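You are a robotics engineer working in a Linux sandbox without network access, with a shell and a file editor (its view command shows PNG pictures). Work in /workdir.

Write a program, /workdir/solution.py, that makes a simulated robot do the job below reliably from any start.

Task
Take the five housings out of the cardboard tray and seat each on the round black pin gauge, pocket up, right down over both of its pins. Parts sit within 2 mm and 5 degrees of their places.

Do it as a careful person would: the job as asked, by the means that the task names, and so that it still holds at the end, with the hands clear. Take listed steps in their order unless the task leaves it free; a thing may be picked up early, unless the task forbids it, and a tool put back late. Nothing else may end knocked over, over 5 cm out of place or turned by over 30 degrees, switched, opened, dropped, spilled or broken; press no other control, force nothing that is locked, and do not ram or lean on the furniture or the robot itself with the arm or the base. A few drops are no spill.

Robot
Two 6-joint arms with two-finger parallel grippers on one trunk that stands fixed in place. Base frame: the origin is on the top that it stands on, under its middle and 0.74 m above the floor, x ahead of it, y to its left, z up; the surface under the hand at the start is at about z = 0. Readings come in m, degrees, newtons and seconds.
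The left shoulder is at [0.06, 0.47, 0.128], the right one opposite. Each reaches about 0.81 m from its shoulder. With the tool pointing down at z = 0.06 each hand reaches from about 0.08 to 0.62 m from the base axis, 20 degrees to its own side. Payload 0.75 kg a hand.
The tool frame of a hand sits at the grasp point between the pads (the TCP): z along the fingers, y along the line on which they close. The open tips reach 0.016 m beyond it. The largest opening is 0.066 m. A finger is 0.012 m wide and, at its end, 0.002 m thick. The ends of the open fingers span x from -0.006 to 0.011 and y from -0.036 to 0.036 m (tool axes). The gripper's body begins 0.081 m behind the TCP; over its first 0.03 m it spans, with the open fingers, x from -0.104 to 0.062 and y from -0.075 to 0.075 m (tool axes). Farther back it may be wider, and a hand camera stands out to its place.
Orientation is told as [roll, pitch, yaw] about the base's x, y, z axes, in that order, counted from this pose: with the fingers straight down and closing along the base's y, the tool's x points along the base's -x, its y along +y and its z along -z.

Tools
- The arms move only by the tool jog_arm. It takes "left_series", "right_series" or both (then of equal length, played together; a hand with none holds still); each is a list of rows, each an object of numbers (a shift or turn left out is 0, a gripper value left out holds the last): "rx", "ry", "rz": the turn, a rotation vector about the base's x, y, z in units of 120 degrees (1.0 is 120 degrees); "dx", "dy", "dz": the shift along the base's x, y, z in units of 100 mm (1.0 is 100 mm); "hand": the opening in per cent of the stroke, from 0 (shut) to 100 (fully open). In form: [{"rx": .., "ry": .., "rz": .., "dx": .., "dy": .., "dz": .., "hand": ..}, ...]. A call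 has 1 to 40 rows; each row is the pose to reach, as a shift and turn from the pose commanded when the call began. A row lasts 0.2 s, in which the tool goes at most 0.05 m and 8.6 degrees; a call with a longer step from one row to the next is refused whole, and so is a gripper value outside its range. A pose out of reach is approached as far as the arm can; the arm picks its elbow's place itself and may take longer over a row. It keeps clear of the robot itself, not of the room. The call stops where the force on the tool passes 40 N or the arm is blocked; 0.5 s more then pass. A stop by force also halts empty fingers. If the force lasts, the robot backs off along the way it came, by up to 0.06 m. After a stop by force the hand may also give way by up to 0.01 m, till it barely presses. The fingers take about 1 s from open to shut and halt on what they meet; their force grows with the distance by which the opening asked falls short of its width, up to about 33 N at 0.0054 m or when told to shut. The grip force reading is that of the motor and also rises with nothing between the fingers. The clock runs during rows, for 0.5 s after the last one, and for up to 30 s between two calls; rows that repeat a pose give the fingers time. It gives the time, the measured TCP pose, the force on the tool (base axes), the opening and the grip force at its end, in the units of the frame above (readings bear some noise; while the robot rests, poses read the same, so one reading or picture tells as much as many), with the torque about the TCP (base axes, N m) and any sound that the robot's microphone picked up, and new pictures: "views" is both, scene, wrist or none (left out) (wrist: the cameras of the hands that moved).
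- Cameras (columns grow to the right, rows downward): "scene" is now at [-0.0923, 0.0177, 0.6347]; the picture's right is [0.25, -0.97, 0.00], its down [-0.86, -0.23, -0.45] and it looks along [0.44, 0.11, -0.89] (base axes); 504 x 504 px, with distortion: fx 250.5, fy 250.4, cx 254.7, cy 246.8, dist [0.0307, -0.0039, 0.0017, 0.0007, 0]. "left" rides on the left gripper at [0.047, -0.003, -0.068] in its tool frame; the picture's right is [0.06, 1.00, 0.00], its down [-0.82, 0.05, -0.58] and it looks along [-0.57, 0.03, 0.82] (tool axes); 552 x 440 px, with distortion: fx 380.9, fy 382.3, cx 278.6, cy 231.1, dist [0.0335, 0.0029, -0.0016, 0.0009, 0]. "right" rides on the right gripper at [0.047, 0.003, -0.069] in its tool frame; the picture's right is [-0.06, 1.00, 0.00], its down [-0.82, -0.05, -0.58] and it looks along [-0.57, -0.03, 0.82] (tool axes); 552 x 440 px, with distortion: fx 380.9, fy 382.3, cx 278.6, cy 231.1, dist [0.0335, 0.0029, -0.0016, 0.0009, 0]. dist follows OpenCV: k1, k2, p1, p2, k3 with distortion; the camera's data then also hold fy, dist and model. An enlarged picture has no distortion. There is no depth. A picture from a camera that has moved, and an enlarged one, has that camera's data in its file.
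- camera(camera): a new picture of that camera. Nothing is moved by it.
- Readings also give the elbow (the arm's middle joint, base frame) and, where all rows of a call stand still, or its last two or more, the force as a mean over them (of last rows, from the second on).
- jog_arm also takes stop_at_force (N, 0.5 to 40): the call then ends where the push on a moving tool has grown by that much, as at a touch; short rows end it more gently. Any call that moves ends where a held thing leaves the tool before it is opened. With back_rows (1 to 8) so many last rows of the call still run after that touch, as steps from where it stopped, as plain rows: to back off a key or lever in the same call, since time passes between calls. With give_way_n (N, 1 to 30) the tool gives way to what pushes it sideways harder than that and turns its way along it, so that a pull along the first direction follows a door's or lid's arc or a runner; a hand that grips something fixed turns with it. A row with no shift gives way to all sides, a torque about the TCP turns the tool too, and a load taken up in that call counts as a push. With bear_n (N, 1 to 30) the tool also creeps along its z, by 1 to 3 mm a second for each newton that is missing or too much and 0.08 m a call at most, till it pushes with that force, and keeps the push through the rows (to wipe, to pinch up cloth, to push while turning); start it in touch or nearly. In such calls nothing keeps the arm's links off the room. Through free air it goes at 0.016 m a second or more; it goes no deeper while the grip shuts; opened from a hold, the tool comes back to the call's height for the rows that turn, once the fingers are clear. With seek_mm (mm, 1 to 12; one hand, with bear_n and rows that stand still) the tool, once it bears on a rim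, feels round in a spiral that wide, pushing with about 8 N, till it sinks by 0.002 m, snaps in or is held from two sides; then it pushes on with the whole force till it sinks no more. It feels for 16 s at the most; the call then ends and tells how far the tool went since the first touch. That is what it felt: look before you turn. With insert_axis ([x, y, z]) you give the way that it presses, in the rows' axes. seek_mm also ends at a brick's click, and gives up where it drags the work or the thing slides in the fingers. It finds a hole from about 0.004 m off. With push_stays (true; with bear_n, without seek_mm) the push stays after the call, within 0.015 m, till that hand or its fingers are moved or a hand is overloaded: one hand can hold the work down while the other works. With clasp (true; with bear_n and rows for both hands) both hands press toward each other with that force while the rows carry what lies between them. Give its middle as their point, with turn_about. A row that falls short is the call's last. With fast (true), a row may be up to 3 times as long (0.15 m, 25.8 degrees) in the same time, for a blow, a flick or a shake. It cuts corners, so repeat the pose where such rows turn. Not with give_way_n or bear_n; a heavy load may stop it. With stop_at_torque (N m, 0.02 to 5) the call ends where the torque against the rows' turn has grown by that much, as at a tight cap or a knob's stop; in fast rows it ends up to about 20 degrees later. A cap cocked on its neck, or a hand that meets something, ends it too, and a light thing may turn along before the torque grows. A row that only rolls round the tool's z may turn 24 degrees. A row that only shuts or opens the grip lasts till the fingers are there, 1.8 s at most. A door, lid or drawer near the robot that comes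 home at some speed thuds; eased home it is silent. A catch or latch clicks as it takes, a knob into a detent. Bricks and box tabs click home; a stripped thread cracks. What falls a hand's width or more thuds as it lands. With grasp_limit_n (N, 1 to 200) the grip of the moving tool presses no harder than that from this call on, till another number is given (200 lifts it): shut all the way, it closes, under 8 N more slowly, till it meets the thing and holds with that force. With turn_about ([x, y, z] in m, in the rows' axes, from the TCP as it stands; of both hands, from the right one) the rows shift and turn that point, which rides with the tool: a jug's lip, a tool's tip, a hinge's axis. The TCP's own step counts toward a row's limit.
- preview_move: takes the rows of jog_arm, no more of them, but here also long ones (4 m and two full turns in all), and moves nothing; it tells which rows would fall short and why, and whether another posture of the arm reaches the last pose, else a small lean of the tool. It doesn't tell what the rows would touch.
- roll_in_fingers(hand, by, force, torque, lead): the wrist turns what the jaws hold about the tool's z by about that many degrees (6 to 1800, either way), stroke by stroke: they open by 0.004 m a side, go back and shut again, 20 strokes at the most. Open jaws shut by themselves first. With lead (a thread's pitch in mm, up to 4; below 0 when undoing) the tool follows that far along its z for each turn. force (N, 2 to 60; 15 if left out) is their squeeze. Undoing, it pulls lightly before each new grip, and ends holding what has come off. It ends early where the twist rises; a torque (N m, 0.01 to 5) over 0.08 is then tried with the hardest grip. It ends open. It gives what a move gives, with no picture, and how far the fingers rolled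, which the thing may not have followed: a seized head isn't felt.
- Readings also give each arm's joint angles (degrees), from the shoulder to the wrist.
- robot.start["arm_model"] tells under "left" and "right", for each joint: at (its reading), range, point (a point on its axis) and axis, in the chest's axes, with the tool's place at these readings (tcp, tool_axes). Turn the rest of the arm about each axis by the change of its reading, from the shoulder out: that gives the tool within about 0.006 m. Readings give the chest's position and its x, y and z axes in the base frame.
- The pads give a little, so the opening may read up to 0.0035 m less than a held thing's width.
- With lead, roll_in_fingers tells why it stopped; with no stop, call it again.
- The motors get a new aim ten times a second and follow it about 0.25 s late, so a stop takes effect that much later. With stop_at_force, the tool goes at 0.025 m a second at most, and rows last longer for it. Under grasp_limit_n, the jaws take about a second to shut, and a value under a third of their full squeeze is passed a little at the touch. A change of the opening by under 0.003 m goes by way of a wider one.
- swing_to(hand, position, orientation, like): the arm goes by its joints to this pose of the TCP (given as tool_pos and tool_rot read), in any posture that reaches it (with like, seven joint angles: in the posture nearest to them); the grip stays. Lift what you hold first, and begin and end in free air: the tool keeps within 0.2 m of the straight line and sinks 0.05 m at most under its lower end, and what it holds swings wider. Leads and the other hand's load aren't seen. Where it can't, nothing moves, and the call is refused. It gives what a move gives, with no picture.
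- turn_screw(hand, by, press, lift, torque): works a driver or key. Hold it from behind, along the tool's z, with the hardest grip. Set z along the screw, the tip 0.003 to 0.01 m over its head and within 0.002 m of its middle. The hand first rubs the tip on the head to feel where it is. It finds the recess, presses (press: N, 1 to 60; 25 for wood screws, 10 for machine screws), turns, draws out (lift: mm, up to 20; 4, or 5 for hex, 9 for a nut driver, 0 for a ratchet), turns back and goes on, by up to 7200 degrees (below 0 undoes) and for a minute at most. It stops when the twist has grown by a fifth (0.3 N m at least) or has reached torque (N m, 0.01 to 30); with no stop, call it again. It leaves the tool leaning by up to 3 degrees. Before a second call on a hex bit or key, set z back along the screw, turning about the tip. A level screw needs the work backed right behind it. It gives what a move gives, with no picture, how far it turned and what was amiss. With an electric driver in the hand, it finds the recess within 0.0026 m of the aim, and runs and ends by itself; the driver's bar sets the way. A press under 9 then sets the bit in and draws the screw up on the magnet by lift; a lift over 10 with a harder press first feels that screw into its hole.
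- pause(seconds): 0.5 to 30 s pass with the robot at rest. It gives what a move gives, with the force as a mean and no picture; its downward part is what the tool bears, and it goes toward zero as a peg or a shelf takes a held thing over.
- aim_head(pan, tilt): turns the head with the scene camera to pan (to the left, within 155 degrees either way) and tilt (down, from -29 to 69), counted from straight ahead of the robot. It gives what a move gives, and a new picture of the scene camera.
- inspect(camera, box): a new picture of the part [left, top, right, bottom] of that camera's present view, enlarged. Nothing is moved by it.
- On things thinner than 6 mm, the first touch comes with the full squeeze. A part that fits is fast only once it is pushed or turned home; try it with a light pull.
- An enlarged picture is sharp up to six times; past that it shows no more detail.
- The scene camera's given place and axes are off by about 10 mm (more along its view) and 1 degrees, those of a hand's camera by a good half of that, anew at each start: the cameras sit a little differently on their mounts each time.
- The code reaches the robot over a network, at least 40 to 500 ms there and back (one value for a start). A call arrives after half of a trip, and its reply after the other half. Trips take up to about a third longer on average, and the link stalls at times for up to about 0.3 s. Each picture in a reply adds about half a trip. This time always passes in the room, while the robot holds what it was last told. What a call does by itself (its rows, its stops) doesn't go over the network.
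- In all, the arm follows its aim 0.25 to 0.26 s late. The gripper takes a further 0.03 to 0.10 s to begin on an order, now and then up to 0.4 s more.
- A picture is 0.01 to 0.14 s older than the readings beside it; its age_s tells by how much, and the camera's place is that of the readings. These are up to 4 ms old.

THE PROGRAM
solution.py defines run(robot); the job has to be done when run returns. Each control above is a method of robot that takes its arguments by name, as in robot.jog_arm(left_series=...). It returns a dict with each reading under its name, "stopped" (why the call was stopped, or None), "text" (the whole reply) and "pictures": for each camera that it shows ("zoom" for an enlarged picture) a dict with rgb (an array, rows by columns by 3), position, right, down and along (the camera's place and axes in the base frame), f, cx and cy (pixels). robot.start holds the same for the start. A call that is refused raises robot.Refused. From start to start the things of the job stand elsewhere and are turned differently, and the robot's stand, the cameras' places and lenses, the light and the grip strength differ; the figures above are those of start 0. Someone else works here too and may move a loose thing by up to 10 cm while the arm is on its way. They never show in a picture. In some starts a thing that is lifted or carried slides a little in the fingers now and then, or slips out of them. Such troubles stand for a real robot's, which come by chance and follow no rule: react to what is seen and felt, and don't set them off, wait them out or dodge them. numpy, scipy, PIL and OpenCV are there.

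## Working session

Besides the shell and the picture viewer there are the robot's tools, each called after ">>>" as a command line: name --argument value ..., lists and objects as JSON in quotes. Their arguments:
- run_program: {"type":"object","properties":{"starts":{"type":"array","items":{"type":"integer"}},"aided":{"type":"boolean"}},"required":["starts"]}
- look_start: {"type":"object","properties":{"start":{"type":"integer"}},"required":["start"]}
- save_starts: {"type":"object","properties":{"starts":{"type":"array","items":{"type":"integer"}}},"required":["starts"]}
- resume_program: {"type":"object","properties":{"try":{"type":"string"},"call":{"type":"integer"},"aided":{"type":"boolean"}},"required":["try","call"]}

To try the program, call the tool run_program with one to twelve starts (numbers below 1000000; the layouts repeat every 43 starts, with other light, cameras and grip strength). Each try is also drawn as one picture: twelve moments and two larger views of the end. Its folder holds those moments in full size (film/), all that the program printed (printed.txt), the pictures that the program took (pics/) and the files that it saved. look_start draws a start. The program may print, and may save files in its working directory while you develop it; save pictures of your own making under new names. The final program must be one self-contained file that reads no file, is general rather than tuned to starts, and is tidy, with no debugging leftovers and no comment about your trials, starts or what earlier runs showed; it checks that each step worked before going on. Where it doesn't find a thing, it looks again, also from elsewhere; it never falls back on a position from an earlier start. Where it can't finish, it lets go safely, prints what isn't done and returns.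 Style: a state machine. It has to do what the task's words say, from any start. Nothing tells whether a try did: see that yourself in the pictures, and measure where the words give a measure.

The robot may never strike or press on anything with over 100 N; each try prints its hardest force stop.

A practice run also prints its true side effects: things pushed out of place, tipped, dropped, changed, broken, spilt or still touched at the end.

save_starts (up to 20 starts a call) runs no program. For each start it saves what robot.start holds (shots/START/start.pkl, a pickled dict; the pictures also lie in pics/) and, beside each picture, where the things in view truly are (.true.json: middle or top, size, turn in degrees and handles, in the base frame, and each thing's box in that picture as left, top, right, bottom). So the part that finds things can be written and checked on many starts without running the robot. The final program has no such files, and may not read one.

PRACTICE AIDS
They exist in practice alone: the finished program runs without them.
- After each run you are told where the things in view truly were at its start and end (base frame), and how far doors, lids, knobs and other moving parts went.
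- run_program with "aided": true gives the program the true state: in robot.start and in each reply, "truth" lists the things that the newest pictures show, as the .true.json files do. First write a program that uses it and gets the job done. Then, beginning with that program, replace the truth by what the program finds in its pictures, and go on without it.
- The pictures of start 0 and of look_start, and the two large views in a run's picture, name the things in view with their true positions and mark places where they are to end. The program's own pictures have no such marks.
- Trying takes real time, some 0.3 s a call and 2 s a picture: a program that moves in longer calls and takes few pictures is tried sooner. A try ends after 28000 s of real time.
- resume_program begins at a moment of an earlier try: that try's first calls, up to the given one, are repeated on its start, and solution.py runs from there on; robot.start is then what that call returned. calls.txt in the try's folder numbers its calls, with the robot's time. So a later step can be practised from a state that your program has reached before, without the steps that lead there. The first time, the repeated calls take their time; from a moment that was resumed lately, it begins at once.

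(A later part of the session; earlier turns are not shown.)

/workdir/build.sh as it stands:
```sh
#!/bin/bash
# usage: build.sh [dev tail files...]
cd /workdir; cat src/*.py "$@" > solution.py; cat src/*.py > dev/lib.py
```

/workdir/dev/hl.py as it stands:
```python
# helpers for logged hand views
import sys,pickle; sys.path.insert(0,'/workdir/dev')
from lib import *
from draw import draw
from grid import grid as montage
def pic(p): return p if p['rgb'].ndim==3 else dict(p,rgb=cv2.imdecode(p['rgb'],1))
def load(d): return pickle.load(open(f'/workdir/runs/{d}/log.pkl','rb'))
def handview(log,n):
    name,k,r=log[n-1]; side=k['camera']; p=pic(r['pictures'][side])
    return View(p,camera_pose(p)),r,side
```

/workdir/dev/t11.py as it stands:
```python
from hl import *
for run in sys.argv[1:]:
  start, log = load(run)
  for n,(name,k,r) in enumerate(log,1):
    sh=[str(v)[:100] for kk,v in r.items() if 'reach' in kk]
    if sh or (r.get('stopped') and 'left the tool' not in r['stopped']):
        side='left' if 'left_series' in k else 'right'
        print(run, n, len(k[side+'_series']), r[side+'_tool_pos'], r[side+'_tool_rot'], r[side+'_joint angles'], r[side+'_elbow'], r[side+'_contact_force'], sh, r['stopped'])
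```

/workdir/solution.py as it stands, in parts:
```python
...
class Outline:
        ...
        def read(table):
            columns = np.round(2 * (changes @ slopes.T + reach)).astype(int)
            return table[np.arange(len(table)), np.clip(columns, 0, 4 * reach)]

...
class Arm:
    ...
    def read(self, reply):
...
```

```bash
cd /workdir && ./build.sh dev/tail_dev.py && python -c "import ast;ast.parse(open('solution.py').read())" && cat dev/tail_dev.py && cat dev/br2.sh && cat dev/st.py
```

```text
import pickle, time, os, traceback
_D = open('diag.txt', 'w'); _S = {'n': 0, 'view': None, 'img': None, 'k': 0, 'truth': None, 'tt': -1}
os.makedirs('ov', exist_ok=True)
def _say(*a):
    print(f"[{_S['n']}]", *a, file=_D, flush=True)
def _f(p): return f"({p[0,3]*1e3:.1f},{p[1,3]*1e3:.1f},{p[2,3]*1e3:.1f} y{yaw_of(p)/DEG:.1f} t{tilt_of(p)/DEG:.1f})"
def _d(a, b): return str((difference(a, b) * [1e3, 1e3, 1e3, 1/DEG, 1/DEG, 1/DEG]).round(1).tolist()).replace(' ', '')
def _truth():
    return ' '.join(f"{x['name'].split()[-1][:4]}({x['centre'][0]*1e3:.0f},{x['centre'][1]*1e3:.0f},{x['centre'][2]*1e3:.0f} y{x.get('yaw')} t{x.get('tilt')})" for x in _S['truth'] or [] if 'hous' in x['name'] or 'tray' in x['name'])
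class Rec:
    def __init__(s, robot): s._r = robot; s.start = robot.start; s.Refused = robot.Refused; s.log = []
    def __getattr__(s, name):
        def call(**k):
            _S['n'] += 1
            r = getattr(s._r, name)(**k)
            light = dict(r)
            if light.get('pictures'):
                light['pictures'] = {c: dict(p, rgb=cv2.imencode('.png', p['rgb'])[1]) for c, p in r['pictures'].items()}
            s.log.append((name, k, light)); _S['last'] = r
            if 'left_contact_force' in r: _S['r'] = r
            if r.get('truth'): _S['truth'] = r['truth']
            if r.get('stopped'): _say('STOPPED', r['stopped'])
            return r
        return call
def _draw(outline, pose, col):
    v = _S['view']
    if outline is HOUSING and place(inverse(pose), v.eye)[2] < 0.55 * np.linalg.norm(place(inverse(pose), v.eye)): outline = housing_shown(v, pose)
    if _S['img'] is None:
        _S['img'] = v.rgb[..., ::-1].copy()
    px, n, sh = outline.project(v, pose)
    for p in px[sh]: cv2.circle(_S['img'], (int(p[0]*16), int(p[1]*16)), 12, col, -1, cv2.LINE_AA, 4)
    cv2.imwrite(f"ov/{_S['k']:04d}.jpg", _S['img'])
_views = []
_look = Arm.look
def look(self):
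    v = _look(self); _S.update(view=v, img=None, k=_S['n'])
    j = _S['job']; b = j.bench
    _views.append(dict(n=_S['n'], side=self.side, pose=v.pose.copy(), grip=self.pose, opening=self.opening, held=None if j.held is None else j.held.copy(), gauge=b.gauge, tray=b.tray, placed=dict(b.placed), loose=[p.copy() for p in b.loose], strays=[p.copy() for p in b.strays], housing=j.move.housing.copy() if j.move else None, state=_S.get('state')))
    cv2.imwrite(f"ov/{_S['k']:04d}.jpg", v.rgb[..., ::-1]); return v
Arm.look = look
_correct = Arm.correct
def correct(self, seen, actual):
    g = actual is _S['job'].bench.gauge; o = GAUGE if g else HOUSING; v = _S['view']
    _draw(o, seen, (0, 255, 0))
    q = max(_S.pop('gq')) if g else _S['seen'].quality if toppled(seen) else HOUSING.quality(v, seen, 0.17)
    d = _d(seen, actual); _correct(self, seen, actual)
    j = _S['job']; extra = ''
    if g and j.held is not None and j.move: extra = 'held-goal ' + _d(self.pose @ j.held, j.move.goal)
    elif not g and j.move: extra = 'grip-goal ' + _d(self.pose, j.move.housing @ j.move.grasp.grip)
    _say('   ', 'gauge' if g else 'housing', f'q{q:.2f}', 'off', d, extra, 'F', str(_S['r'][self.side + '_contact_force']).replace(' ', ''))
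Arm.correct = correct
_mh = measure_housing
def measure_housing(view, pose, slack):
    r = _mh(view, pose, slack); _S['seen'] = r
    if _S.get('state') == 'survey' and slack is AT_REST: _say('    station', f'q{r.quality:.2f}', _d(r.pose, pose))
    elif slack is AFTER_A_SLIDE or slack is WHEN_TOPPLED or (r.quality < GOOD_FIT and slack[5] < 3): _say('    weak/wide', f'q{r.quality:.2f}', _d(r.pose, pose))
    return r
_mg = measure_gauge
def measure_gauge(view, pose, stations, slack):
    r = _mg(view, pose, stations, slack); _S.setdefault('gq', []).append(r.quality)
    if slack is OFF_COURSE: _say('    gauge-wide', np.round(_S['gq'], 2).tolist())
    return r
_fh = find_housings
def find_housings(view, *a, **k):
    r = _fh(view, *a, **k)
    if view is _S['view']:
        for s in r: _draw(HOUSING, s.pose, (255, 255, 0))
        _say('    found', [f'{_f(s.pose)} q{s.quality:.2f}' for s in r])
    return r
_ft = find_toppled
def find_toppled(view, spot, floor):
    _S['quiet'] = 1; r = _ft(view, spot, floor); _S['quiet'] = 0
    _say('    toppled?', spot.round(3), _f(r.pose), f'q{r.quality:.2f}', 'n', r.pose[:3, 2].round(2), 'x', r.pose[:3, 0].round(2))
    if view is _S['view']: _draw(HOUSING, r.pose, (255, 0, 255))
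    return r
_enter = Job.enter
def enter(self, pose, view):
    _say('    enter', _f(pose), _d(pose, min((self.bench.station(k) for k in range(5)), key=lambda s: spacing(s, pose))))
    return _enter(self, pose, view)
Job.enter = enter
def _wrap(name):
    f = getattr(Job, name)
    def g(self, *a, **k):
        _say(name, f"t={_S['r']['t']:.0f}" if 'r' in _S else ''); _S['state'] = name
        try: r = f(self, *a, **k)
        except BaseException as e:
            _say('TROUBLE', name, repr(e), '| truth', _truth())
            if not isinstance(e, Trouble): traceback.print_exc(file=_D); _D.flush()
            raise
        if name == 'survey': _say('   loose', *[_f(p) for p in self.bench.loose], 'strays', *[_f(p) for p in self.bench.strays], 'placed', list(self.bench.placed))
        if name == 'choose' and self.move:
            m = self.move; _say('   move', m.arm.side, _f(m.housing), *(['shove'] if isinstance(m.grasp, Shove) else ['pinch' if m.grasp.pinch else 'diam', round(m.grasp.angle/DEG), round(m.grasp.lean/DEG)]), f'merit {m.grasp.merit(self.bench, m.arm, m.housing, m.housing)*1e3:.1f}', '->', _f(m.goal), m.station)
        return r
    g.__name__ = name
    setattr(Job, name, g)
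for _n in [n for n in Job.__dict__ if n in 'prepare locate_gauge meet_gauge survey seek choose approach confirm take carry set_down line_up lower release recover sweep check finish put_aside shove'.split()]: _wrap(_n)
_ov = Head.overview
def overview(self):
    r = _ov(self)
    if _S['truth']: _say('   truth', _truth())
    return r
Head.overview = overview
_sh = Job.sight_held
def sight_held(self):
    old = self.held; arm = self.move.arm
    keep = {}
    global hide_housing
    hh = hide_housing
    def spy(view, pose):
        keep['q'] = housing_shown(view, pose).support(view, pose) if abs(self.move.grasp.lean) > 0.3 else HOUSING.quality(view, pose); _draw(HOUSING, pose, (0, 0, 255)); hh(view, pose)
    hide_housing = spy
    try: v = _sh(self)
    finally: hide_housing = hh
    c = np.abs(difference(self.held, old) * [1e3, 1e3, 1e3, 1/DEG, 1/DEG, 1/DEG]).max()
    _say('    held', f"q{keep['q']:.2f}", ('CHANGE ' + _d(self.held, old)) if c > 1 else '', 'vs plan', _d(self.held, inverse(self.move.grasp.grip)), 'w', arm.opening, 'z', round((arm.pose @ self.held)[2, 3]*1e3, 1))
    return v
Job.sight_held = sight_held
def run(robot):
    rec = Rec(robot); job = Job(rec); _S['job'] = job; t = time.process_time()
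    try: job.run()
    finally:
        _say('END cpu', round(time.process_time() - t), 'patience', job.patience, 'placed', len(job.bench.placed), 't', _S['r']['t'])
        pickle.dump((robot.start, rec.log), open('log.pkl', 'wb')); pickle.dump(_views, open('views.pkl', 'wb'))
#!/bin/bash
# only events about awkward housings
awk -v a=${2:-0} -v b=${3:-99999} '{n=substr($1,2)+0} n>=a && n<=b' /workdir/runs/$1/diag.txt | grep -P "MISCHIEF|   move.*(shove|t[1-9]\d+\.\d\) (diam|pinch))|toppled\?.* q0\.(5[7-9]|[6-9])|TROUBLE|enter.*t[1-9]\d+\.\d\)|\] (sweep|put_aside)|END" | sed 's/| truth.*//; s/toppled? \[[^]]*\]/top?/; s/TROUBLE \(.*\) Trouble(/!\1 /; s/ tray (.*//; s/  */ /g' | cut -c1-125
# summary of a batch: python3 dev/st.py 016
import sys,glob,re,numpy as np
tot={}
for d in sorted(glob.glob(f'/workdir/runs/{sys.argv[1]}_*/diag.txt')):
    L=open(d).read().splitlines(); c=lambda s: sum(bool(re.search(s,l)) for l in L)
    gq=[float(m.group(1)) for l in L for m in [re.search(r'gauge q([\d.]+)',l)] if m]
    hq=[float(m.group(1)) for l in L for m in [re.search(r'(?:housing|held) q([\d.]+)',l)] if m]
    sq=[float(m.group(1)) for l in L for m in [re.search(r'station q([-\d.]+)',l)] if m]
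    print(d.split('/')[-2],'moves',c(r'\] +move'),'take',c(r'\] take'),'lineup',c(r'\] line_up'),'check',c(r'\] check'),'sweep',c(r'\] sweep'),'aside',c(r'\] put_aside'),'trouble',c('TROUBLE'),'slides',c('weak/wide'),'minq g',min(gq,default=0),'h',min(hq,default=0),'st',min(sq,default=0),L[-1].split('] ')[-1])
```

>>> run_program --starts '[100,101,102,103,104,105,106,107,108,109,110,111]'

```text
start 100: the program ran to its end; ended at 863 s after 436 calls; force stops 0; side effects: none; picture: runs/024_start100/film.png
truly, at the start (base frame, m): deburred housing middle [0.324, 0.371, 0.012], turned -102.0 degrees; deburred housing middle [0.411, 0.286, 0.012], turned -114.0 degrees; deburred housing middle [0.316, 0.206, 0.012], turned 1.0 degrees; deburred housing middle [0.408, 0.141, 0.012], turned 131.0 degrees; deburred housing middle [0.389, 0.038, 0.012], turned 127.0 degrees; tagged cardboard tray middle [0.381, 0.218, 0.026], turned 1.0 degrees; gauging leaflet middle [0.604, -0.027, 0.133], turned -91.0 degrees
truly, at the end (base frame, m): deburred housing middle [0.299, -0.128, 0.027], turned -108.0 degrees; deburred housing middle [0.34, -0.185, 0.027], turned -180.0 degrees; deburred housing middle [0.232, -0.15, 0.027], turned -36.0 degrees; deburred housing middle [0.299, -0.242, 0.027], turned 108.0 degrees; deburred housing middle [0.232, -0.22, 0.027], turned 36.0 degrees; tagged cardboard tray middle [0.38, 0.218, 0.026], turned 1.0 degrees
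take: the housing is no longer where it was
carry: the right arm stopped: stopped in row 12 (right hand): the held thing left the tool; the commanded pose is now the measured one
All housings are seated.

start 101: the program ran to its end; ended at 849 s after 386 calls; force stops 0; side effects: none; picture: runs/024_start101/film.png
truly, at the start (base frame, m): deburred housing middle [0.252, 0.346, 0.012], turned 9.0 degrees; deburred housing middle [0.394, 0.239, 0.012], turned -40.0 degrees; deburred housing middle [0.288, 0.203, 0.012], turned 78.0 degrees; deburred housing middle [0.376, 0.106, 0.012], turned 103.0 degrees; deburred housing middle [0.286, 0.004, 0.012], turned -151.0 degrees; tagged cardboard tray middle [0.325, 0.194, 0.026], turned 8.0 degrees; gauging leaflet middle [0.599, -0.109, 0.133], turned -96.0 degrees
truly, at the end (base frame, m): deburred housing middle [0.349, -0.178, 0.027], turned -108.0 degrees; deburred housing middle [0.39, -0.235, 0.027], turned 180.0 degrees; deburred housing middle [0.282, -0.2, 0.027], turned -36.0 degrees; deburred housing middle [0.349, -0.292, 0.027], turned 108.0 degrees; deburred housing middle [0.282, -0.27, 0.027], turned 36.0 degrees; tagged cardboard tray middle [0.325, 0.194, 0.026], turned 8.0 degrees
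take: the housing is no longer where it was
All housings are seated.

start 102: the program ran to its end; ended at 670 s after 355 calls; force stops 0; side effects: none; picture: runs/024_start102/film.png
truly, at the start (base frame, m): deburred housing middle [0.189, 0.258, 0.012], turned -5.0 degrees; deburred housing middle [0.296, 0.188, 0.012], turned -102.0 degrees; deburred housing middle [0.205, 0.138, 0.012], turned -102.0 degrees; deburred housing middle [0.352, 0.0, 0.012], turned -44.0 degrees; deburred housing middle [0.258, -0.055, 0.012], turned -63.0 degrees; tagged cardboard tray middle [0.281, 0.115, 0.026], turned 13.0 degrees; gauging leaflet middle [0.613, -0.059, 0.133], turned -93.0 degrees
truly, at the end (base frame, m): deburred housing middle [0.349, -0.178, 0.027], turned -108.0 degrees; deburred housing middle [0.39, -0.235, 0.027], turned 179.0 degrees; deburred housing middle [0.282, -0.2, 0.027], turned -36.0 degrees; deburred housing middle [0.282, -0.27, 0.027], turned 36.0 degrees; deburred housing middle [0.349, -0.292, 0.027], turned 108.0 degrees; tagged cardboard tray middle [0.281, 0.115, 0.026], turned 13.0 degrees
take: the housing is no longer where it was
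All housings are seated.

start 103: the program ran to its end; ended at 694 s after 328 calls; force stops 0; side effects: none; picture: runs/024_start103/film.png
truly, at the start (base frame, m): deburred housing middle [0.291, 0.307, 0.012], turned 82.0 degrees; deburred housing middle [0.38, 0.249, 0.012], turned -112.0 degrees; deburred housing middle [0.316, 0.193, 0.012], turned 73.0 degrees; deburred housing middle [0.385, 0.087, 0.012], turned 112.0 degrees; deburred housing middle [0.179, -0.044, 0.009], turned -33.0 degrees; tagged cardboard tray middle [0.352, 0.18, 0.026], turned 3.0 degrees; gauging leaflet middle [0.616, -0.146, 0.133], turned -92.0 degrees
truly, at the end (base frame, m): deburred housing middle [0.349, -0.178, 0.027], turned -108.0 degrees; deburred housing middle [0.39, -0.235, 0.027], turned 180.0 degrees; deburred housing middle [0.282, -0.2, 0.027], turned -36.0 degrees; deburred housing middle [0.349, -0.292, 0.027], turned 108.0 degrees; deburred housing middle [0.282, -0.27, 0.027], turned 36.0 degrees; tagged cardboard tray middle [0.352, 0.18, 0.026], turned 3.0 degrees; gauging leaflet middle [0.616, -0.146, 0.133], turned -92.0 degrees
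All housings are seated.

start 104: the program ran to its end; ended at 799 s after 368 calls; force stops 0; side effects: none; picture: runs/024_start104/film.png
truly, at the start (base frame, m): deburred housing middle [0.307, 0.313, 0.012], turned 93.0 degrees; deburred housing middle [0.403, 0.195, 0.012], turned -98.0 degrees; deburred housing middle [0.326, 0.18, 0.012], turned 62.0 degrees; deburred housing middle [0.375, 0.081, 0.012], turned 122.0 degrees; deburred housing middle [0.313, 0.017, 0.012], turned 2.0 degrees; tagged cardboard tray middle [0.359, 0.161, 0.026], turned -8.0 degrees; gauging leaflet middle [0.651, -0.036, 0.133], turned -90.0 degrees
truly, at the end (base frame, m): deburred housing middle [0.39, -0.235, 0.027], turned -179.0 degrees; deburred housing middle [0.349, -0.178, 0.027], turned -108.0 degrees; deburred housing middle [0.282, -0.2, 0.027], turned -36.0 degrees; deburred housing middle [0.349, -0.292, 0.027], turned 108.0 degrees; deburred housing middle [0.281, -0.27, 0.027], turned 36.0 degrees; tagged cardboard tray middle [0.359, 0.161, 0.026], turned -8.0 degrees
take: the housing is no longer where it was
All housings are seated.

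start 105: the program ran to its end; ended at 773 s after 379 calls; force stops 0; side effects: none; picture: runs/024_start105/film.png
truly, at the start (base frame, m): deburred housing middle [0.353, 0.302, 0.012], turned 48.0 degrees; deburred housing middle [0.421, 0.202, 0.012], turned 73.0 degrees; deburred housing middle [0.29, 0.169, 0.012], turned -67.0 degrees; deburred housing middle [0.4, 0.118, 0.012], turned 85.0 degrees; deburred housing middle [0.364, 0.02, 0.012], turned -10.0 degrees; tagged cardboard tray middle [0.36, 0.186, 0.026], turned -12.0 degrees; gauging leaflet middle [0.65, -0.035, 0.133], turned -91.0 degrees
truly, at the end (base frame, m): deburred housing middle [0.349, -0.178, 0.027], turned -108.0 degrees; deburred housing middle [0.39, -0.235, 0.027], turned -180.0 degrees; deburred housing middle [0.282, -0.2, 0.027], turned -36.0 degrees; deburred housing middle [0.348, -0.292, 0.027], turned 108.0 degrees; deburred housing middle [0.282, -0.27, 0.027], turned 36.0 degrees; tagged cardboard tray middle [0.36, 0.186, 0.026], turned -12.0 degrees
All housings are seated.

start 106: the program ran to its end; ended at 979 s after 477 calls; force stops 0; side effects: none; picture: runs/024_start106/film.png
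truly, at the start (base frame, m): deburred housing middle [0.311, 0.315, 0.012], turned 0.0 degrees; deburred housing middle [0.424, 0.225, 0.012], turned 17.0 degrees; deburred housing middle [0.298, 0.139, 0.012], turned -85.0 degrees; deburred housing middle [0.408, 0.074, 0.012], turned 139.0 degrees; deburred housing middle [0.387, -0.037, 0.012], turned -61.0 degrees; tagged cardboard tray middle [0.37, 0.146, 0.026], turned 9.0 degrees; gauging leaflet middle [0.651, -0.125, 0.133], turned -86.0 degrees
truly, at the end (base frame, m): deburred housing middle [0.348, -0.178, 0.027], turned -108.0 degrees; deburred housing middle [0.39, -0.235, 0.027], turned 179.0 degrees; deburred housing middle [0.282, -0.2, 0.027], turned -36.0 degrees; deburred housing middle [0.349, -0.292, 0.027], turned 108.0 degrees; deburred housing middle [0.282, -0.27, 0.027], turned 36.0 degrees; tagged cardboard tray middle [0.37, 0.146, 0.026], turned 9.0 degrees
carry: the right arm stopped: stopped in row 10 (right hand): the held thing left the tool; the commanded pose is now the measured one
carry: the right arm stopped: stopped in row 11 (right hand): the held thing left the tool; the commanded pose is now the measured one
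carry: the left arm stopped: stopped in row 11 (left hand): the held thing left the tool; the commanded pose is now the measured one
carry: the left arm stopped: stopped in row 12 (left hand): the held thing left the tool; the commanded pose is now the measured one
carry: the right arm stopped: stopped in row 10 (right hand): the held thing left the tool; the commanded pose is now the measured one
All housings are seated.

start 107: the program ran to its end; ended at 791 s after 394 calls; force stops 0; side effects: none; picture: runs/024_start107/film.png
truly, at the start (base frame, m): deburred housing middle [0.244, 0.282, 0.012], turned 1.0 degrees; deburred housing middle [0.335, 0.209, 0.012], turned -120.0 degrees; deburred housing middle [0.264, 0.162, 0.012], turned 65.0 degrees; deburred housing middle [0.349, 0.088, 0.012], turned 88.0 degrees; deburred housing middle [0.22, -0.005, 0.012], turned -48.0 degrees; gauging leaflet middle [0.574, -0.043, 0.133], turned -91.0 degrees; tagged cardboard tray middle [0.298, 0.144, 0.026], turned -5.0 degrees
truly, at the end (base frame, m): deburred housing middle [0.349, -0.178, 0.027], turned -108.0 degrees; deburred housing middle [0.39, -0.235, 0.027], turned 180.0 degrees; deburred housing middle [0.282, -0.2, 0.027], turned -36.0 degrees; deburred housing middle [0.349, -0.292, 0.027], turned 108.0 degrees; deburred housing middle [0.282, -0.27, 0.027], turned 36.0 degrees; tagged cardboard tray middle [0.298, 0.144, 0.026], turned -5.0 degrees
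All housings are seated.

start 108: the program ran to its end; ended at 851 s after 377 calls; force stops 0; side effects: none; picture: runs/024_start108/film.png
truly, at the start (base frame, m): deburred housing middle [0.213, 0.277, 0.012], turned -53.0 degrees; deburred housing middle [0.301, 0.2, 0.012], turned -87.0 degrees; deburred housing middle [0.219, 0.18, 0.012], turned 62.0 degrees; deburred housing middle [0.267, 0.081, 0.012], turned 122.0 degrees; deburred housing middle [0.169, -0.009, 0.012], turned -9.0 degrees; gauging leaflet middle [0.568, -0.074, 0.133], turned -83.0 degrees; tagged cardboard tray middle [0.251, 0.161, 0.026], turned -8.0 degrees
truly, at the end (base frame, m): deburred housing middle [0.348, -0.178, 0.027], turned -108.0 degrees; deburred housing middle [0.39, -0.235, 0.027], turned 180.0 degrees; deburred housing middle [0.282, -0.2, 0.027], turned -36.0 degrees; deburred housing middle [0.349, -0.292, 0.027], turned 108.0 degrees; deburred housing middle [0.282, -0.27, 0.027], turned 36.0 degrees; tagged cardboard tray middle [0.252, 0.16, 0.026], turned -8.0 degrees
All housings are seated.

start 109: the program ran to its end; ended at 897 s after 438 calls; force stops 0; side effects: none; picture: runs/024_start109/film.png
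truly, at the start (base frame, m): deburred housing middle [0.244, 0.335, 0.012], turned 23.0 degrees; deburred housing middle [0.318, 0.245, 0.012], turned -112.0 degrees; deburred housing middle [0.237, 0.182, 0.012], turned 101.0 degrees; deburred housing middle [0.335, 0.059, 0.012], turned -125.0 degrees; deburred housing middle [0.223, 0.01, 0.012], turned -91.0 degrees; tagged cardboard tray middle [0.29, 0.176, 0.026], turned 3.0 degrees; gauging leaflet middle [0.572, -0.166, 0.133], turned -96.0 degrees
truly, at the end (base frame, m): deburred housing middle [0.349, -0.178, 0.027], turned -108.0 degrees; deburred housing middle [0.39, -0.235, 0.027], turned -180.0 degrees; deburred housing middle [0.282, -0.2, 0.027], turned -36.0 degrees; deburred housing middle [0.348, -0.292, 0.027], turned 108.0 degrees; deburred housing middle [0.282, -0.27, 0.027], turned 36.0 degrees; tagged cardboard tray middle [0.29, 0.176, 0.026], turned 3.0 degrees; gauging leaflet middle [0.572, -0.166, 0.133], turned -96.0 degrees
carry: the left arm stopped: stopped in row 11 (left hand): the held thing left the tool; the commanded pose is now the measured one
carry: the right arm stopped: stopped in row 10 (right hand): the held thing left the tool; the commanded pose is now the measured one
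All housings are seated.

start 110: the program ran to its end; ended at 718 s after 345 calls; force stops 0; side effects: none; picture: runs/024_start110/film.png
truly, at the start (base frame, m): deburred housing middle [0.282, 0.294, 0.012], turned 84.0 degrees; deburred housing middle [0.31, 0.182, 0.012], turned -116.0 degrees; deburred housing middle [0.215, 0.162, 0.012], turned -17.0 degrees; deburred housing middle [0.303, 0.038, 0.012], turned 129.0 degrees; deburred housing middle [0.249, -0.033, 0.012], turned 9.0 degrees; gauging leaflet middle [0.596, -0.102, 0.133], turned -86.0 degrees; tagged cardboard tray middle [0.277, 0.115, 0.026], turned -1.0 degrees
truly, at the end (base frame, m): deburred housing middle [0.349, -0.178, 0.027], turned -108.0 degrees; deburred housing middle [0.39, -0.235, 0.027], turned 180.0 degrees; deburred housing middle [0.282, -0.2, 0.027], turned -36.0 degrees; deburred housing middle [0.349, -0.292, 0.027], turned 108.0 degrees; deburred housing middle [0.282, -0.27, 0.027], turned 36.0 degrees; tagged cardboard tray middle [0.278, 0.115, 0.026], turned -1.0 degrees
All housings are seated.

start 111: the program ran to its end; ended at 787 s after 342 calls; force stops 0; side effects: none; picture: runs/024_start111/film.png
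truly, at the start (base frame, m): deburred housing middle [0.328, 0.306, 0.012], turned -19.0 degrees; deburred housing middle [0.383, 0.227, 0.012], turned -114.0 degrees; deburred housing middle [0.289, 0.133, 0.012], turned 101.0 degrees; deburred housing middle [0.381, 0.083, 0.012], turned 131.0 degrees; deburred housing middle [0.362, -0.013, 0.012], turned -113.0 degrees; tagged cardboard tray middle [0.353, 0.159, 0.026], turned 1.0 degrees; gauging leaflet middle [0.647, -0.165, 0.133], turned -93.0 degrees
truly, at the end (base frame, m): deburred housing middle [0.349, -0.178, 0.027], turned -108.0 degrees; deburred housing middle [0.39, -0.235, 0.027], turned 180.0 degrees; deburred housing middle [0.282, -0.2, 0.027], turned -36.0 degrees; deburred housing middle [0.349, -0.292, 0.027], turned 108.0 degrees; deburred housing middle [0.282, -0.27, 0.027], turned 36.0 degrees; tagged cardboard tray middle [0.353, 0.159, 0.026], turned 1.0 degrees
All housings are seated.
```

View /workdir/runs/024_start106/film.png

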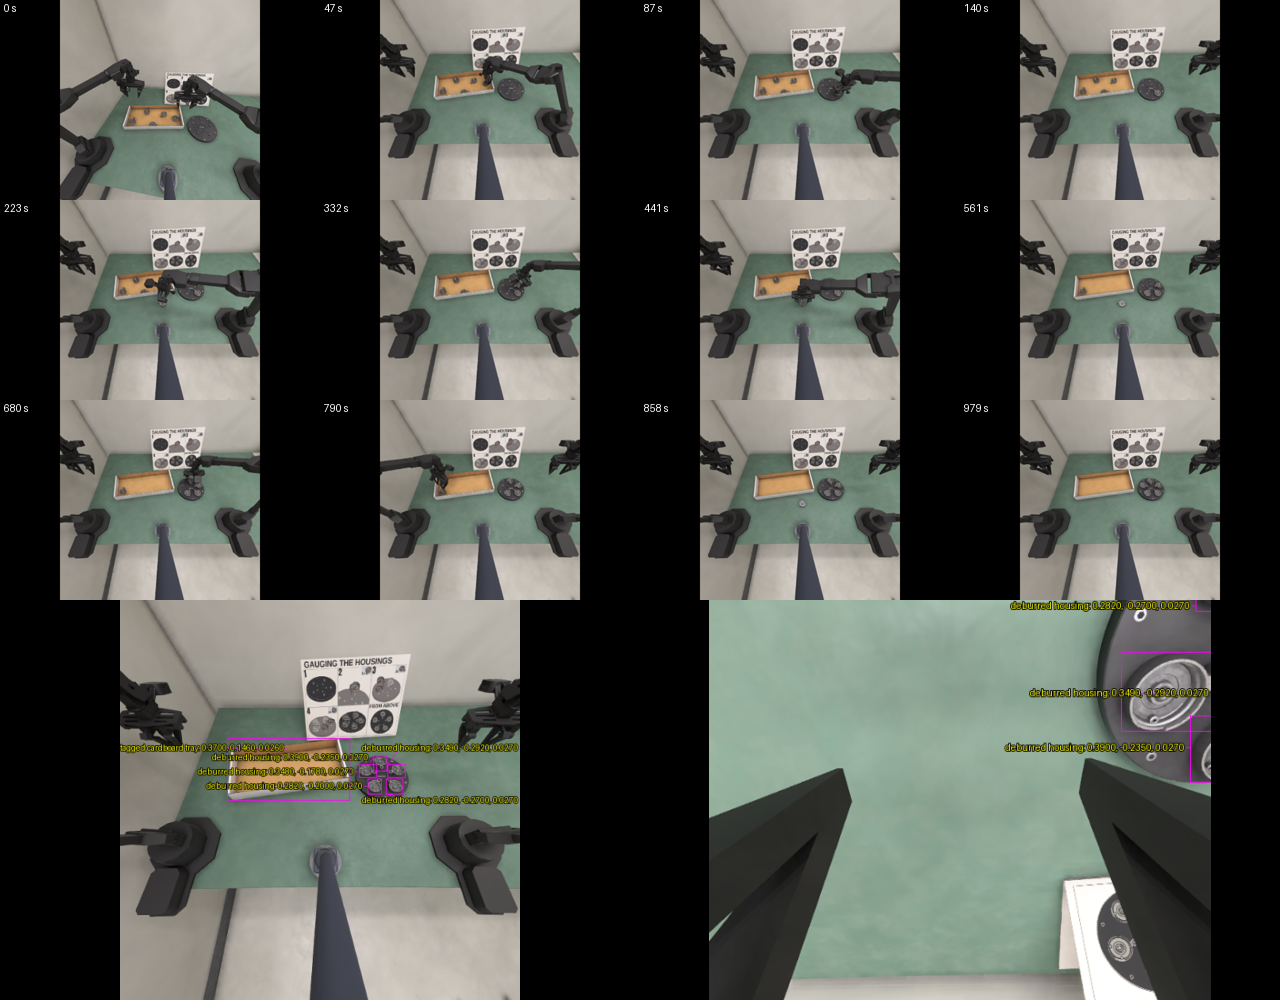

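```bash
cd /workdir && python3 dev/st.py 024 && python3 dev/t11.py 024 2>&1 | tail -5
```

```text
024_start100 moves 16 take 12 lineup 5 check 5 sweep 0 aside 0 trouble 2 slides 1 minq g 0.65 h 0.76 st 0.86 END cpu 141 patience 72 placed 5 t 862.9
024_start101 moves 11 take 11 lineup 5 check 5 sweep 0 aside 0 trouble 1 slides 1 minq g 0.64 h 0.73 st 0.84 END cpu 120 patience 78 placed 5 t 847.8
024_start102 moves 9 take 9 lineup 5 check 5 sweep 0 aside 0 trouble 1 slides 1 minq g 0.65 h 0.8 st 0.86 END cpu 101 patience 80 placed 5 t 669.7
024_start103 moves 9 take 9 lineup 5 check 5 sweep 0 aside 0 trouble 0 slides 1 minq g 0.63 h 0.71 st 0.83 END cpu 105 patience 81 placed 5 t 692.5
024_start104 moves 11 take 10 lineup 5 check 5 sweep 0 aside 0 trouble 1 slides 1 minq g 0.67 h 0.79 st 0.85 END cpu 110 patience 78 placed 5 t 797.5
024_start105 moves 12 take 10 lineup 5 check 5 sweep 0 aside 0 trouble 0 slides 0 minq g 0.53 h 0.72 st 0.84 END cpu 117 patience 78 placed 5 t 772.1
024_start106 moves 15 take 14 lineup 5 check 5 sweep 0 aside 0 trouble 5 slides 0 minq g 0.7 h 0.73 st 0.84 END cpu 133 patience 70 placed 5 t 977.5
024_start107 moves 11 take 10 lineup 6 check 5 sweep 0 aside 0 trouble 0 slides 0 minq g 0.68 h 0.82 st 0.85 END cpu 113 patience 79 placed 5 t 790.2
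024_start108 moves 11 take 10 lineup 5 check 5 sweep 0 aside 0 trouble 0 slides 0 minq g 0.63 h 0.81 st 0.83 END cpu 107 patience 79 placed 5 t 849.7
024_start109 moves 16 take 12 lineup 5 check 5 sweep 0 aside 0 trouble 2 slides 1 minq g 0.64 h 0.71 st 0.85 END cpu 132 patience 72 placed 5 t 896.1
024_start110 moves 10 take 9 lineup 5 check 5 sweep 0 aside 0 trouble 0 slides 0 minq g 0.63 h 0.8 st 0.83 END cpu 102 patience 80 placed 5 t 717.5
024_start111 moves 9 take 9 lineup 5 check 5 sweep 0 aside 0 trouble 0 slides 0 minq g 0.63 h 0.78 st 0.83 END cpu 100 patience 81 placed 5 t 785.8
                 ~~~~^^^^^
  File "/workdir/dev/hl.py", line 7, in load
    def load(d): return pickle.load(open(f'/workdir/runs/{d}/log.pkl','rb'))
                                    ~~~~^^^^^^^^^^^^^^^^^^^^^^^^^^^^^^^^^^^
FileNotFoundError: [Errno 2] No such file or directory: '/workdir/runs/024/log.pkl'
```

```bash
cd /workdir && cat dev/tail_drop2.py && ./build.sh dev/tail_dev.py dev/tail_drop2.py && python3 dev/t11.py $(ls runs | grep ^024_) 2>&1 | tail -5
```

```text
_glide = Arm.glide
def glide(self, goal, stride=0.02, learn=True):
    job = _S['job']
    if _S.get('state') == 'carry' and stride == 0.02 and _S.get('drops', 0) < 3 and not toppled(job.move.housing) and not job.bench.on_gauge(job.move.housing[:3, 3]):
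        rng = _S.setdefault('rng', np.random.default_rng(int(abs(job.bench.gauge[0, 3]) * 1e7) % 100000))
        b = job.bench; d = goal[:3, 3] - self.pose[:3, 3]; h = (self.pose @ job.held)[:3, 3]
        shares = np.linspace(0, 1, 200); pts = place(inverse(b.tray), h + shares[:, None] * d)
        wall = np.abs(0.5 * (box_distance(pts, TRAY_OUTER) + box_distance(pts, TRAY_INNER)))
        ok = shares[(wall > 0.006) & (wall < 0.024)]
        if len(ok) and rng.uniform() < 0.8:
            _glide(self, moved(goal, -(1 - rng.choice(ok)) * d * (1, 1, 0), (0, 0, rng.normal(0, 0.2))))
            _S['drops'] = _S.get('drops', 0) + 1; _say('MISCHIEF drop', _f(self.pose @ job.held), 'tray', _f(b.tray), list(b.placed))
            self.set_opening(STROKE)
            raise Trouble('dropped')
    return _glide(self, goal, stride, learn)
Arm.glide = glide
```

>>> run_program --starts '[88,89,92,91,93,94]' --aided true

```text
start 88: the program ran to its end; ended at 1766 s after 677 calls; force stops 0; side effects: none; picture: runs/025_start88/film.png
truly, at the start (base frame, m): deburred housing middle [0.232, 0.361, 0.012], turned -157.0 degrees; deburred housing middle [0.335, 0.29, 0.012], turned 175.0 degrees; deburred housing middle [0.226, 0.268, 0.012], turned -94.0 degrees; deburred housing middle [0.319, 0.152, 0.012], turned -115.0 degrees; deburred housing middle [0.194, 0.158, 0.012], turned 103.0 degrees; tagged cardboard tray middle [0.276, 0.244, 0.026], turned -11.0 degrees
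truly, at the end (base frame, m): deburred housing middle [0.299, -0.078, 0.027], turned -108.0 degrees; deburred housing middle [0.34, -0.135, 0.027], turned -180.0 degrees; deburred housing middle [0.299, -0.192, 0.027], turned 108.0 degrees; deburred housing middle [0.231, -0.17, 0.027], turned 36.0 degrees; deburred housing middle [0.231, -0.1, 0.027], turned -35.0 degrees; tagged cardboard tray middle [0.276, 0.244, 0.026], turned -11.0 degrees
carry: dropped
carry: dropped
carry: dropped
carry: the left arm stopped: stopped in row 15 (left hand): the held thing left the tool; the commanded pose is now the measured one
sweep: a housing is missing
carry: the right arm stopped: stopped in row 11 (right hand): the held thing left the tool; the commanded pose is now the measured one
All housings are seated.

start 89: the program ran to its end; ended at 1254 s after 585 calls; force stops 0; side effects: none; picture: runs/025_start89/film.png
truly, at the start (base frame, m): deburred housing middle [0.165, 0.239, 0.012], turned 105.0 degrees; deburred housing middle [0.251, 0.188, 0.012], turned -114.0 degrees; deburred housing middle [0.185, 0.134, 0.012], turned 71.0 degrees; deburred housing middle [0.27, 0.061, 0.012], turned 87.0 degrees; deburred housing middle [0.243, -0.062, 0.012], turned -8.0 degrees; tagged cardboard tray middle [0.221, 0.12, 0.026], turned 1.0 degrees; gauging leaflet middle [0.637, 0.012, 0.133], turned -96.0 degrees
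truly, at the end (base frame, m): deburred housing middle [0.348, -0.178, 0.027], turned -108.0 degrees; deburred housing middle [0.39, -0.235, 0.027], turned 180.0 degrees; deburred housing middle [0.281, -0.2, 0.027], turned -36.0 degrees; deburred housing middle [0.348, -0.292, 0.027], turned 108.0 degrees; deburred housing middle [0.282, -0.27, 0.027], turned 36.0 degrees; tagged cardboard tray middle [0.221, 0.119, 0.026], turned 1.0 degrees
carry: dropped
carry: dropped
carry: dropped
carry: the right arm stopped: stopped in row 13 (right hand): the held thing left the tool; the commanded pose is now the measured one
All housings are seated.

start 92: the program ran to its end; ended at 1490 s after 616 calls; force stops 0; side effects: none; picture: runs/025_start92/film.png
truly, at the start (base frame, m): deburred housing middle [0.366, 0.373, 0.012], turned 163.0 degrees; deburred housing middle [0.388, 0.235, 0.012], turned -22.0 degrees; deburred housing middle [0.159, 0.128, 0.009], turned -78.0 degrees; deburred housing middle [0.411, 0.135, 0.012], turned -28.0 degrees; deburred housing middle [0.338, 0.005, 0.012], turned 162.0 degrees; tagged cardboard tray middle [0.356, 0.192, 0.026], turned -2.0 degrees; gauging leaflet middle [0.62, -0.154, 0.133], turned -102.0 degrees
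truly, at the end (base frame, m): deburred housing middle [0.39, -0.235, 0.027], turned 180.0 degrees; deburred housing middle [0.282, -0.2, 0.027], turned -36.0 degrees; deburred housing middle [0.349, -0.292, 0.027], turned 108.0 degrees; deburred housing middle [0.282, -0.27, 0.027], turned 36.0 degrees; deburred housing middle [0.29, -0.034, 0.061], turned -178.0 degrees; tagged cardboard tray middle [0.356, 0.192, 0.026], turned -2.0 degrees; gauging leaflet middle [0.62, -0.154, 0.133], turned -102.0 degrees
carry: dropped
take: the housing is no longer where it was
carry: dropped
carry: the right arm stopped: stopped in row 11 (right hand): the held thing left the tool; the commanded pose is now the measured one
carry: the right arm stopped: stopped in row 10 (right hand): the held thing left the tool; the commanded pose is now the measured one
carry: dropped
carry: the left arm stopped: stopped in row 9 (left hand): the held thing left the tool; the commanded pose is now the measured one
carry: the left arm stopped: stopped in row 9 (left hand): the held thing left the tool; the commanded pose is now the measured one
choose: no housing can be reached
choose: no housing can be reached
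choose: no housing can be reached
choose: no housing can be reached
choose: no housing can be reached
choose: no housing can be reached
choose: no housing can be reached
choose: no housing can be reached
choose: no housing can be reached
choose: no housing can be reached
Not done: 1 of the 5 housings not seated.

start 91: the program ran to its end; ended at 1339 s after 579 calls; force stops 0; side effects: none; picture: runs/025_start91/film.png
truly, at the start (base frame, m): deburred housing middle [0.116, 0.278, 0.012], turned 105.0 degrees; deburred housing middle [0.274, 0.207, 0.012], turned -68.0 degrees; deburred housing middle [0.214, 0.075, 0.012], turned -79.0 degrees; deburred housing middle [0.286, 0.068, 0.012], turned 100.0 degrees; deburred housing middle [0.194, -0.031, 0.012], turned 75.0 degrees; tagged cardboard tray middle [0.215, 0.128, 0.026], turned 12.0 degrees; gauging leaflet middle [0.538, -0.09, 0.133], turned -84.0 degrees
truly, at the end (base frame, m): deburred housing middle [0.249, -0.178, 0.027], turned -108.0 degrees; deburred housing middle [0.29, -0.235, 0.027], turned 180.0 degrees; deburred housing middle [0.182, -0.2, 0.027], turned -36.0 degrees; deburred housing middle [0.249, -0.292, 0.027], turned 108.0 degrees; deburred housing middle [0.182, -0.27, 0.027], turned 36.0 degrees; tagged cardboard tray middle [0.215, 0.128, 0.026], turned 12.0 degrees
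carry: dropped
carry: dropped
carry: dropped
approach: the housing is not where it was
approach: the housing is not where it was
All housings are seated.

start 93: the program ran to its end; ended at 1525 s after 583 calls; force stops 0; side effects: none; picture: runs/025_start93/film.png
truly, at the start (base frame, m): deburred housing middle [0.229, 0.352, 0.012], turned 6.0 degrees; deburred housing middle [0.35, 0.225, 0.012], turned 71.0 degrees; deburred housing middle [0.249, 0.175, 0.012], turned 71.0 degrees; deburred housing middle [0.312, 0.084, 0.012], turned 131.0 degrees; deburred housing middle [0.287, -0.008, 0.012], turned 88.0 degrees; gauging leaflet middle [0.54, -0.079, 0.133], turned -84.0 degrees; tagged cardboard tray middle [0.285, 0.16, 0.026], turned 1.0 degrees
truly, at the end (base frame, m): deburred housing middle [0.249, -0.178, 0.027], turned -108.0 degrees; deburred housing middle [0.29, -0.235, 0.027], turned 180.0 degrees; deburred housing middle [0.182, -0.2, 0.027], turned -36.0 degrees; deburred housing middle [0.249, -0.292, 0.027], turned 108.0 degrees; deburred housing middle [0.182, -0.27, 0.027], turned 36.0 degrees; tagged cardboard tray middle [0.285, 0.16, 0.026], turned 1.0 degrees
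carry: dropped
carry: dropped
carry: dropped
All housings are seated.

start 94: the program ran to its end; ended at 1539 s after 716 calls; force stops 0; side effects: none; picture: runs/025_start94/film.png
truly, at the start (base frame, m): deburred housing middle [0.276, 0.311, 0.012], turned -6.0 degrees; deburred housing middle [0.371, 0.302, 0.012], turned -80.0 degrees; deburred housing middle [0.329, 0.195, 0.012], turned -170.0 degrees; deburred housing middle [0.418, 0.113, 0.012], turned 165.0 degrees; deburred housing middle [0.361, -0.013, 0.012], turned 11.0 degrees; tagged cardboard tray middle [0.334, 0.174, 0.026], turned 14.0 degrees; gauging leaflet middle [0.66, -0.05, 0.133], turned -92.0 degrees
truly, at the end (base frame, m): deburred housing middle [0.349, -0.178, 0.027], turned -108.0 degrees; deburred housing middle [0.39, -0.235, 0.027], turned 180.0 degrees; deburred housing middle [0.282, -0.2, 0.027], turned -36.0 degrees; deburred housing middle [0.349, -0.292, 0.027], turned 108.0 degrees; deburred housing middle [0.282, -0.27, 0.027], turned 36.0 degrees; tagged cardboard tray middle [0.334, 0.174, 0.026], turned 14.0 degrees
carry: dropped
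approach: the housing is not where it was
approach: the housing is not where it was
approach: the housing is not where it was
approach: the housing is not where it was
approach: the housing is not where it was
approach: the housing is not where it was
approach: the housing is not where it was
approach: the housing is not where it was
carry: dropped
carry: dropped
All housings are seated.
```

```bash
cd /workdir && bash dev/br2.sh 025_start92 | head -40; echo ----; bash dev/br2.sh 025_start94 | head -50
```

```text
[35] MISCHIEF drop (298.0,-44.5,71.5 y-178.5 t0.4)
[36] !carry 'dropped') 
[50] !take 'the housing is no longer where it was') 
[73] MISCHIEF drop (238.0,48.0,76.3 y82.3 t0.2)
[74] !carry 'dropped') 
[97] top? (244.1,78.1,24.7 y123.7 t91.0) q0.62 n [-1. -0.01 -0.02] x [-0. 0.84 -0.54]
[97] move left (243.7,78.0,25.5 y123.7 t91.0) diam 50 -75 merit 7.8 -> (93.4,-68.8,12.2 y150.0 t25.0) None
[101] top? (240.6,77.7,23.3 y122.3 t87.8) q0.62 n [-1. -0.01 0.04] x [-0.03 0.85 -0.53]
[145] !carry 'the right arm stopped: stopped in row 11 (right hand): the held thing left the tool; the commanded pose is now 
[254] !carry 'the right arm stopped: stopped in row 10 (right hand): the held thing left the tool; the commanded pose is now 
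[326] MISCHIEF drop (265.7,97.3,75.8 y88.0 t1.0)
[327] !carry 'dropped') 
[351] top? (296.3,107.8,25.7 y83.3 t87.2) q0.69 n [0.89 0.46 0.05] x [-0.35 0.75 -0.56]
[351] move left (294.4,107.3,28.8 y83.3 t87.2) diam 310 -75 merit 9.0 -> (93.6,69.7,12.2 y-135.0 t25.0) None
[354] top? (294.5,106.2,26.3 y84.8 t88.5) q0.58 n [0.89 0.45 0.03] x [-0.37 0.77 -0.53]
[369] !carry 'the left arm stopped: stopped in row 9 (left hand): the held thing left the tool; the commanded pose is now the
[468] !carry 'the left arm stopped: stopped in row 9 (left hand): the held thing left the tool; the commanded pose is now the
[564] !choose 'no housing can be reached') 
[570] !choose 'no housing can be reached') 
[576] !choose 'no housing can be reached') 
[582] !choose 'no housing can be reached') 
[588] !choose 'no housing can be reached') 
[594] !choose 'no housing can be reached') 
[600] !choose 'no housing can be reached') 
[606] !choose 'no housing can be reached') 
[612] !choose 'no housing can be reached') 
[616] !choose 'no housing can be reached') 
[616] END cpu 510 patience -4 placed 4 t 1210.4
----
[34] MISCHIEF drop (304.8,-67.9,74.0 y31.3 t0.1)
[35] !carry 'dropped') 
[58] top? (324.3,-74.0,29.2 y27.9 t138.0) q0.62 n [ 0.65 -0.14 -0.74] x [-0.43 0.74 -0.51]
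[58] move right (318.5,-85.3,34.8 y27.9 t138.0) diam 210 165 merit 1.8 -> (141.7,-243.7,38.6 y-135.0 t130.0) None
[61] !approach 'the housing is not where it was') 
[82] top? (335.4,-75.2,5.5 y43.6 t6.7) q0.59 n [-0.07 0.09 0.99] x [ 0.72 0.69 -0.01]
[84] !approach 'the housing is not where it was') 
[105] top? (334.4,-75.1,7.4 y29.8 t7.2) q0.63 n [-0.09 0.09 0.99] x [0.87 0.5 0.03]
[107] top? (295.9,-63.7,25.7 y36.4 t164.3) q0.72 n [ 0.24 -0.13 -0.96] x [ 0.1 0.99 -0.11]
[107] !approach 'the housing is not where it was') 
[128] top? (335.7,-75.2,5.3 y43.6 t7.4) q0.61 n [-0.09 0.09 0.99] x [ 0.72 0.69 -0. ]
[130] !approach 'the housing is not where it was') 
[151] top? (335.5,-75.3,5.6 y30.0 t7.3) q0.62 n [-0.09 0.09 0.99] x [0.86 0.5 0.03]
[153] !approach 'the housing is not where it was') 
[174] top? (335.5,-75.3,5.4 y43.6 t7.2) q0.61 n [-0.08 0.09 0.99] x [ 0.72 0.69 -0.01]
[176] !approach 'the housing is not where it was') 
[197] top? (324.4,-73.8,28.9 y7.5 t138.5) q0.63 n [ 0.64 -0.16 -0.75] x [-0.59 0.53 -0.62]
[197] move right (318.2,-84.7,38.2 y7.5 t138.5) diam 230 165 merit 1.7 -> (142.8,-244.1,33.0 y-165.0 t130.0) None
[199] !approach 'the housing is not where it was') 
[220] top? (320.1,-72.0,29.9 y40.4 t128.5) q0.60 n [ 0.78 -0.08 -0.62] x [-0.36 0.76 -0.54]
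[220] move left (304.9,-83.4,34.6 y40.4 t128.5) diam 40 -180 merit 0.3 -> (126.4,-48.9,36.2 y150.0 t130.0) None
[223] !approach 'the housing is not where it was') 
[245] top? (335.4,-75.2,5.5 y43.5 t7.2) q0.60 n [-0.08 0.1 0.99] x [ 0.73 0.69 -0.01]
[245] sweep t=538
[268] MISCHIEF drop (300.5,-90.1,72.6 y41.2 t0.6)
[269] !carry 'dropped') 
[292] sweep t=634
[295] top? (352.5,-101.8,25.4 y-87.6 t87.2) q0.65 n [-0.52 0.86 0.05] x [-0.39 -0.29 0.88]
[295] enter (352.5,-101.8,25.4 y-87.6 t87.2) [0.6,70.4,7.9,-82.1,-30.5,17.1]
[295] move right (352.6,-101.7,25.1 y-87.6 t87.2) diam 190 -90 merit 5.5 -> (490.9,-345.4,16.2 y-90.0 t40.0) None
[297] top? (344.5,-86.9,23.9 y-3.5 t90.6) q0.60 n [ 0.48 -0.88 -0.01] x [ 0.74 0.41 -0.53]
[297] enter (344.5,-86.9,23.9 y-3.5 t90.6) [-7.3,85.3,6.4,93.0,-41.3,80.2]
[297] move right (344.4,-87.7,25.4 y-3.5 t90.6) diam 310 -90 merit 6.7 -> (490.9,-345.4,18.5 y150.0 t40.0) None
[399] MISCHIEF drop (281.7,33.9,74.8 y55.7 t0.1)
[400] !carry 'dropped') 
[424] top? (280.0,35.0,26.1 y69.2 t71.6) q0.65 n [0.93 0.17 0.32] x [ 0.01 0.87 -0.49]
[424] move left (281.5,34.9,26.9 y69.2 t71.6) diam 310 -60 merit 4.8 -> (121.5,-49.7,5.0 y-120.0 t10.0) None
[427] top? (276.7,29.8,27.4 y61.7 t72.6) q0.61 n [0.94 0.18 0.3 ] x [ 0.04 0.8 -0.6 ]
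[716] END cpu 658 patience 57 placed 5 t 1539.1
```

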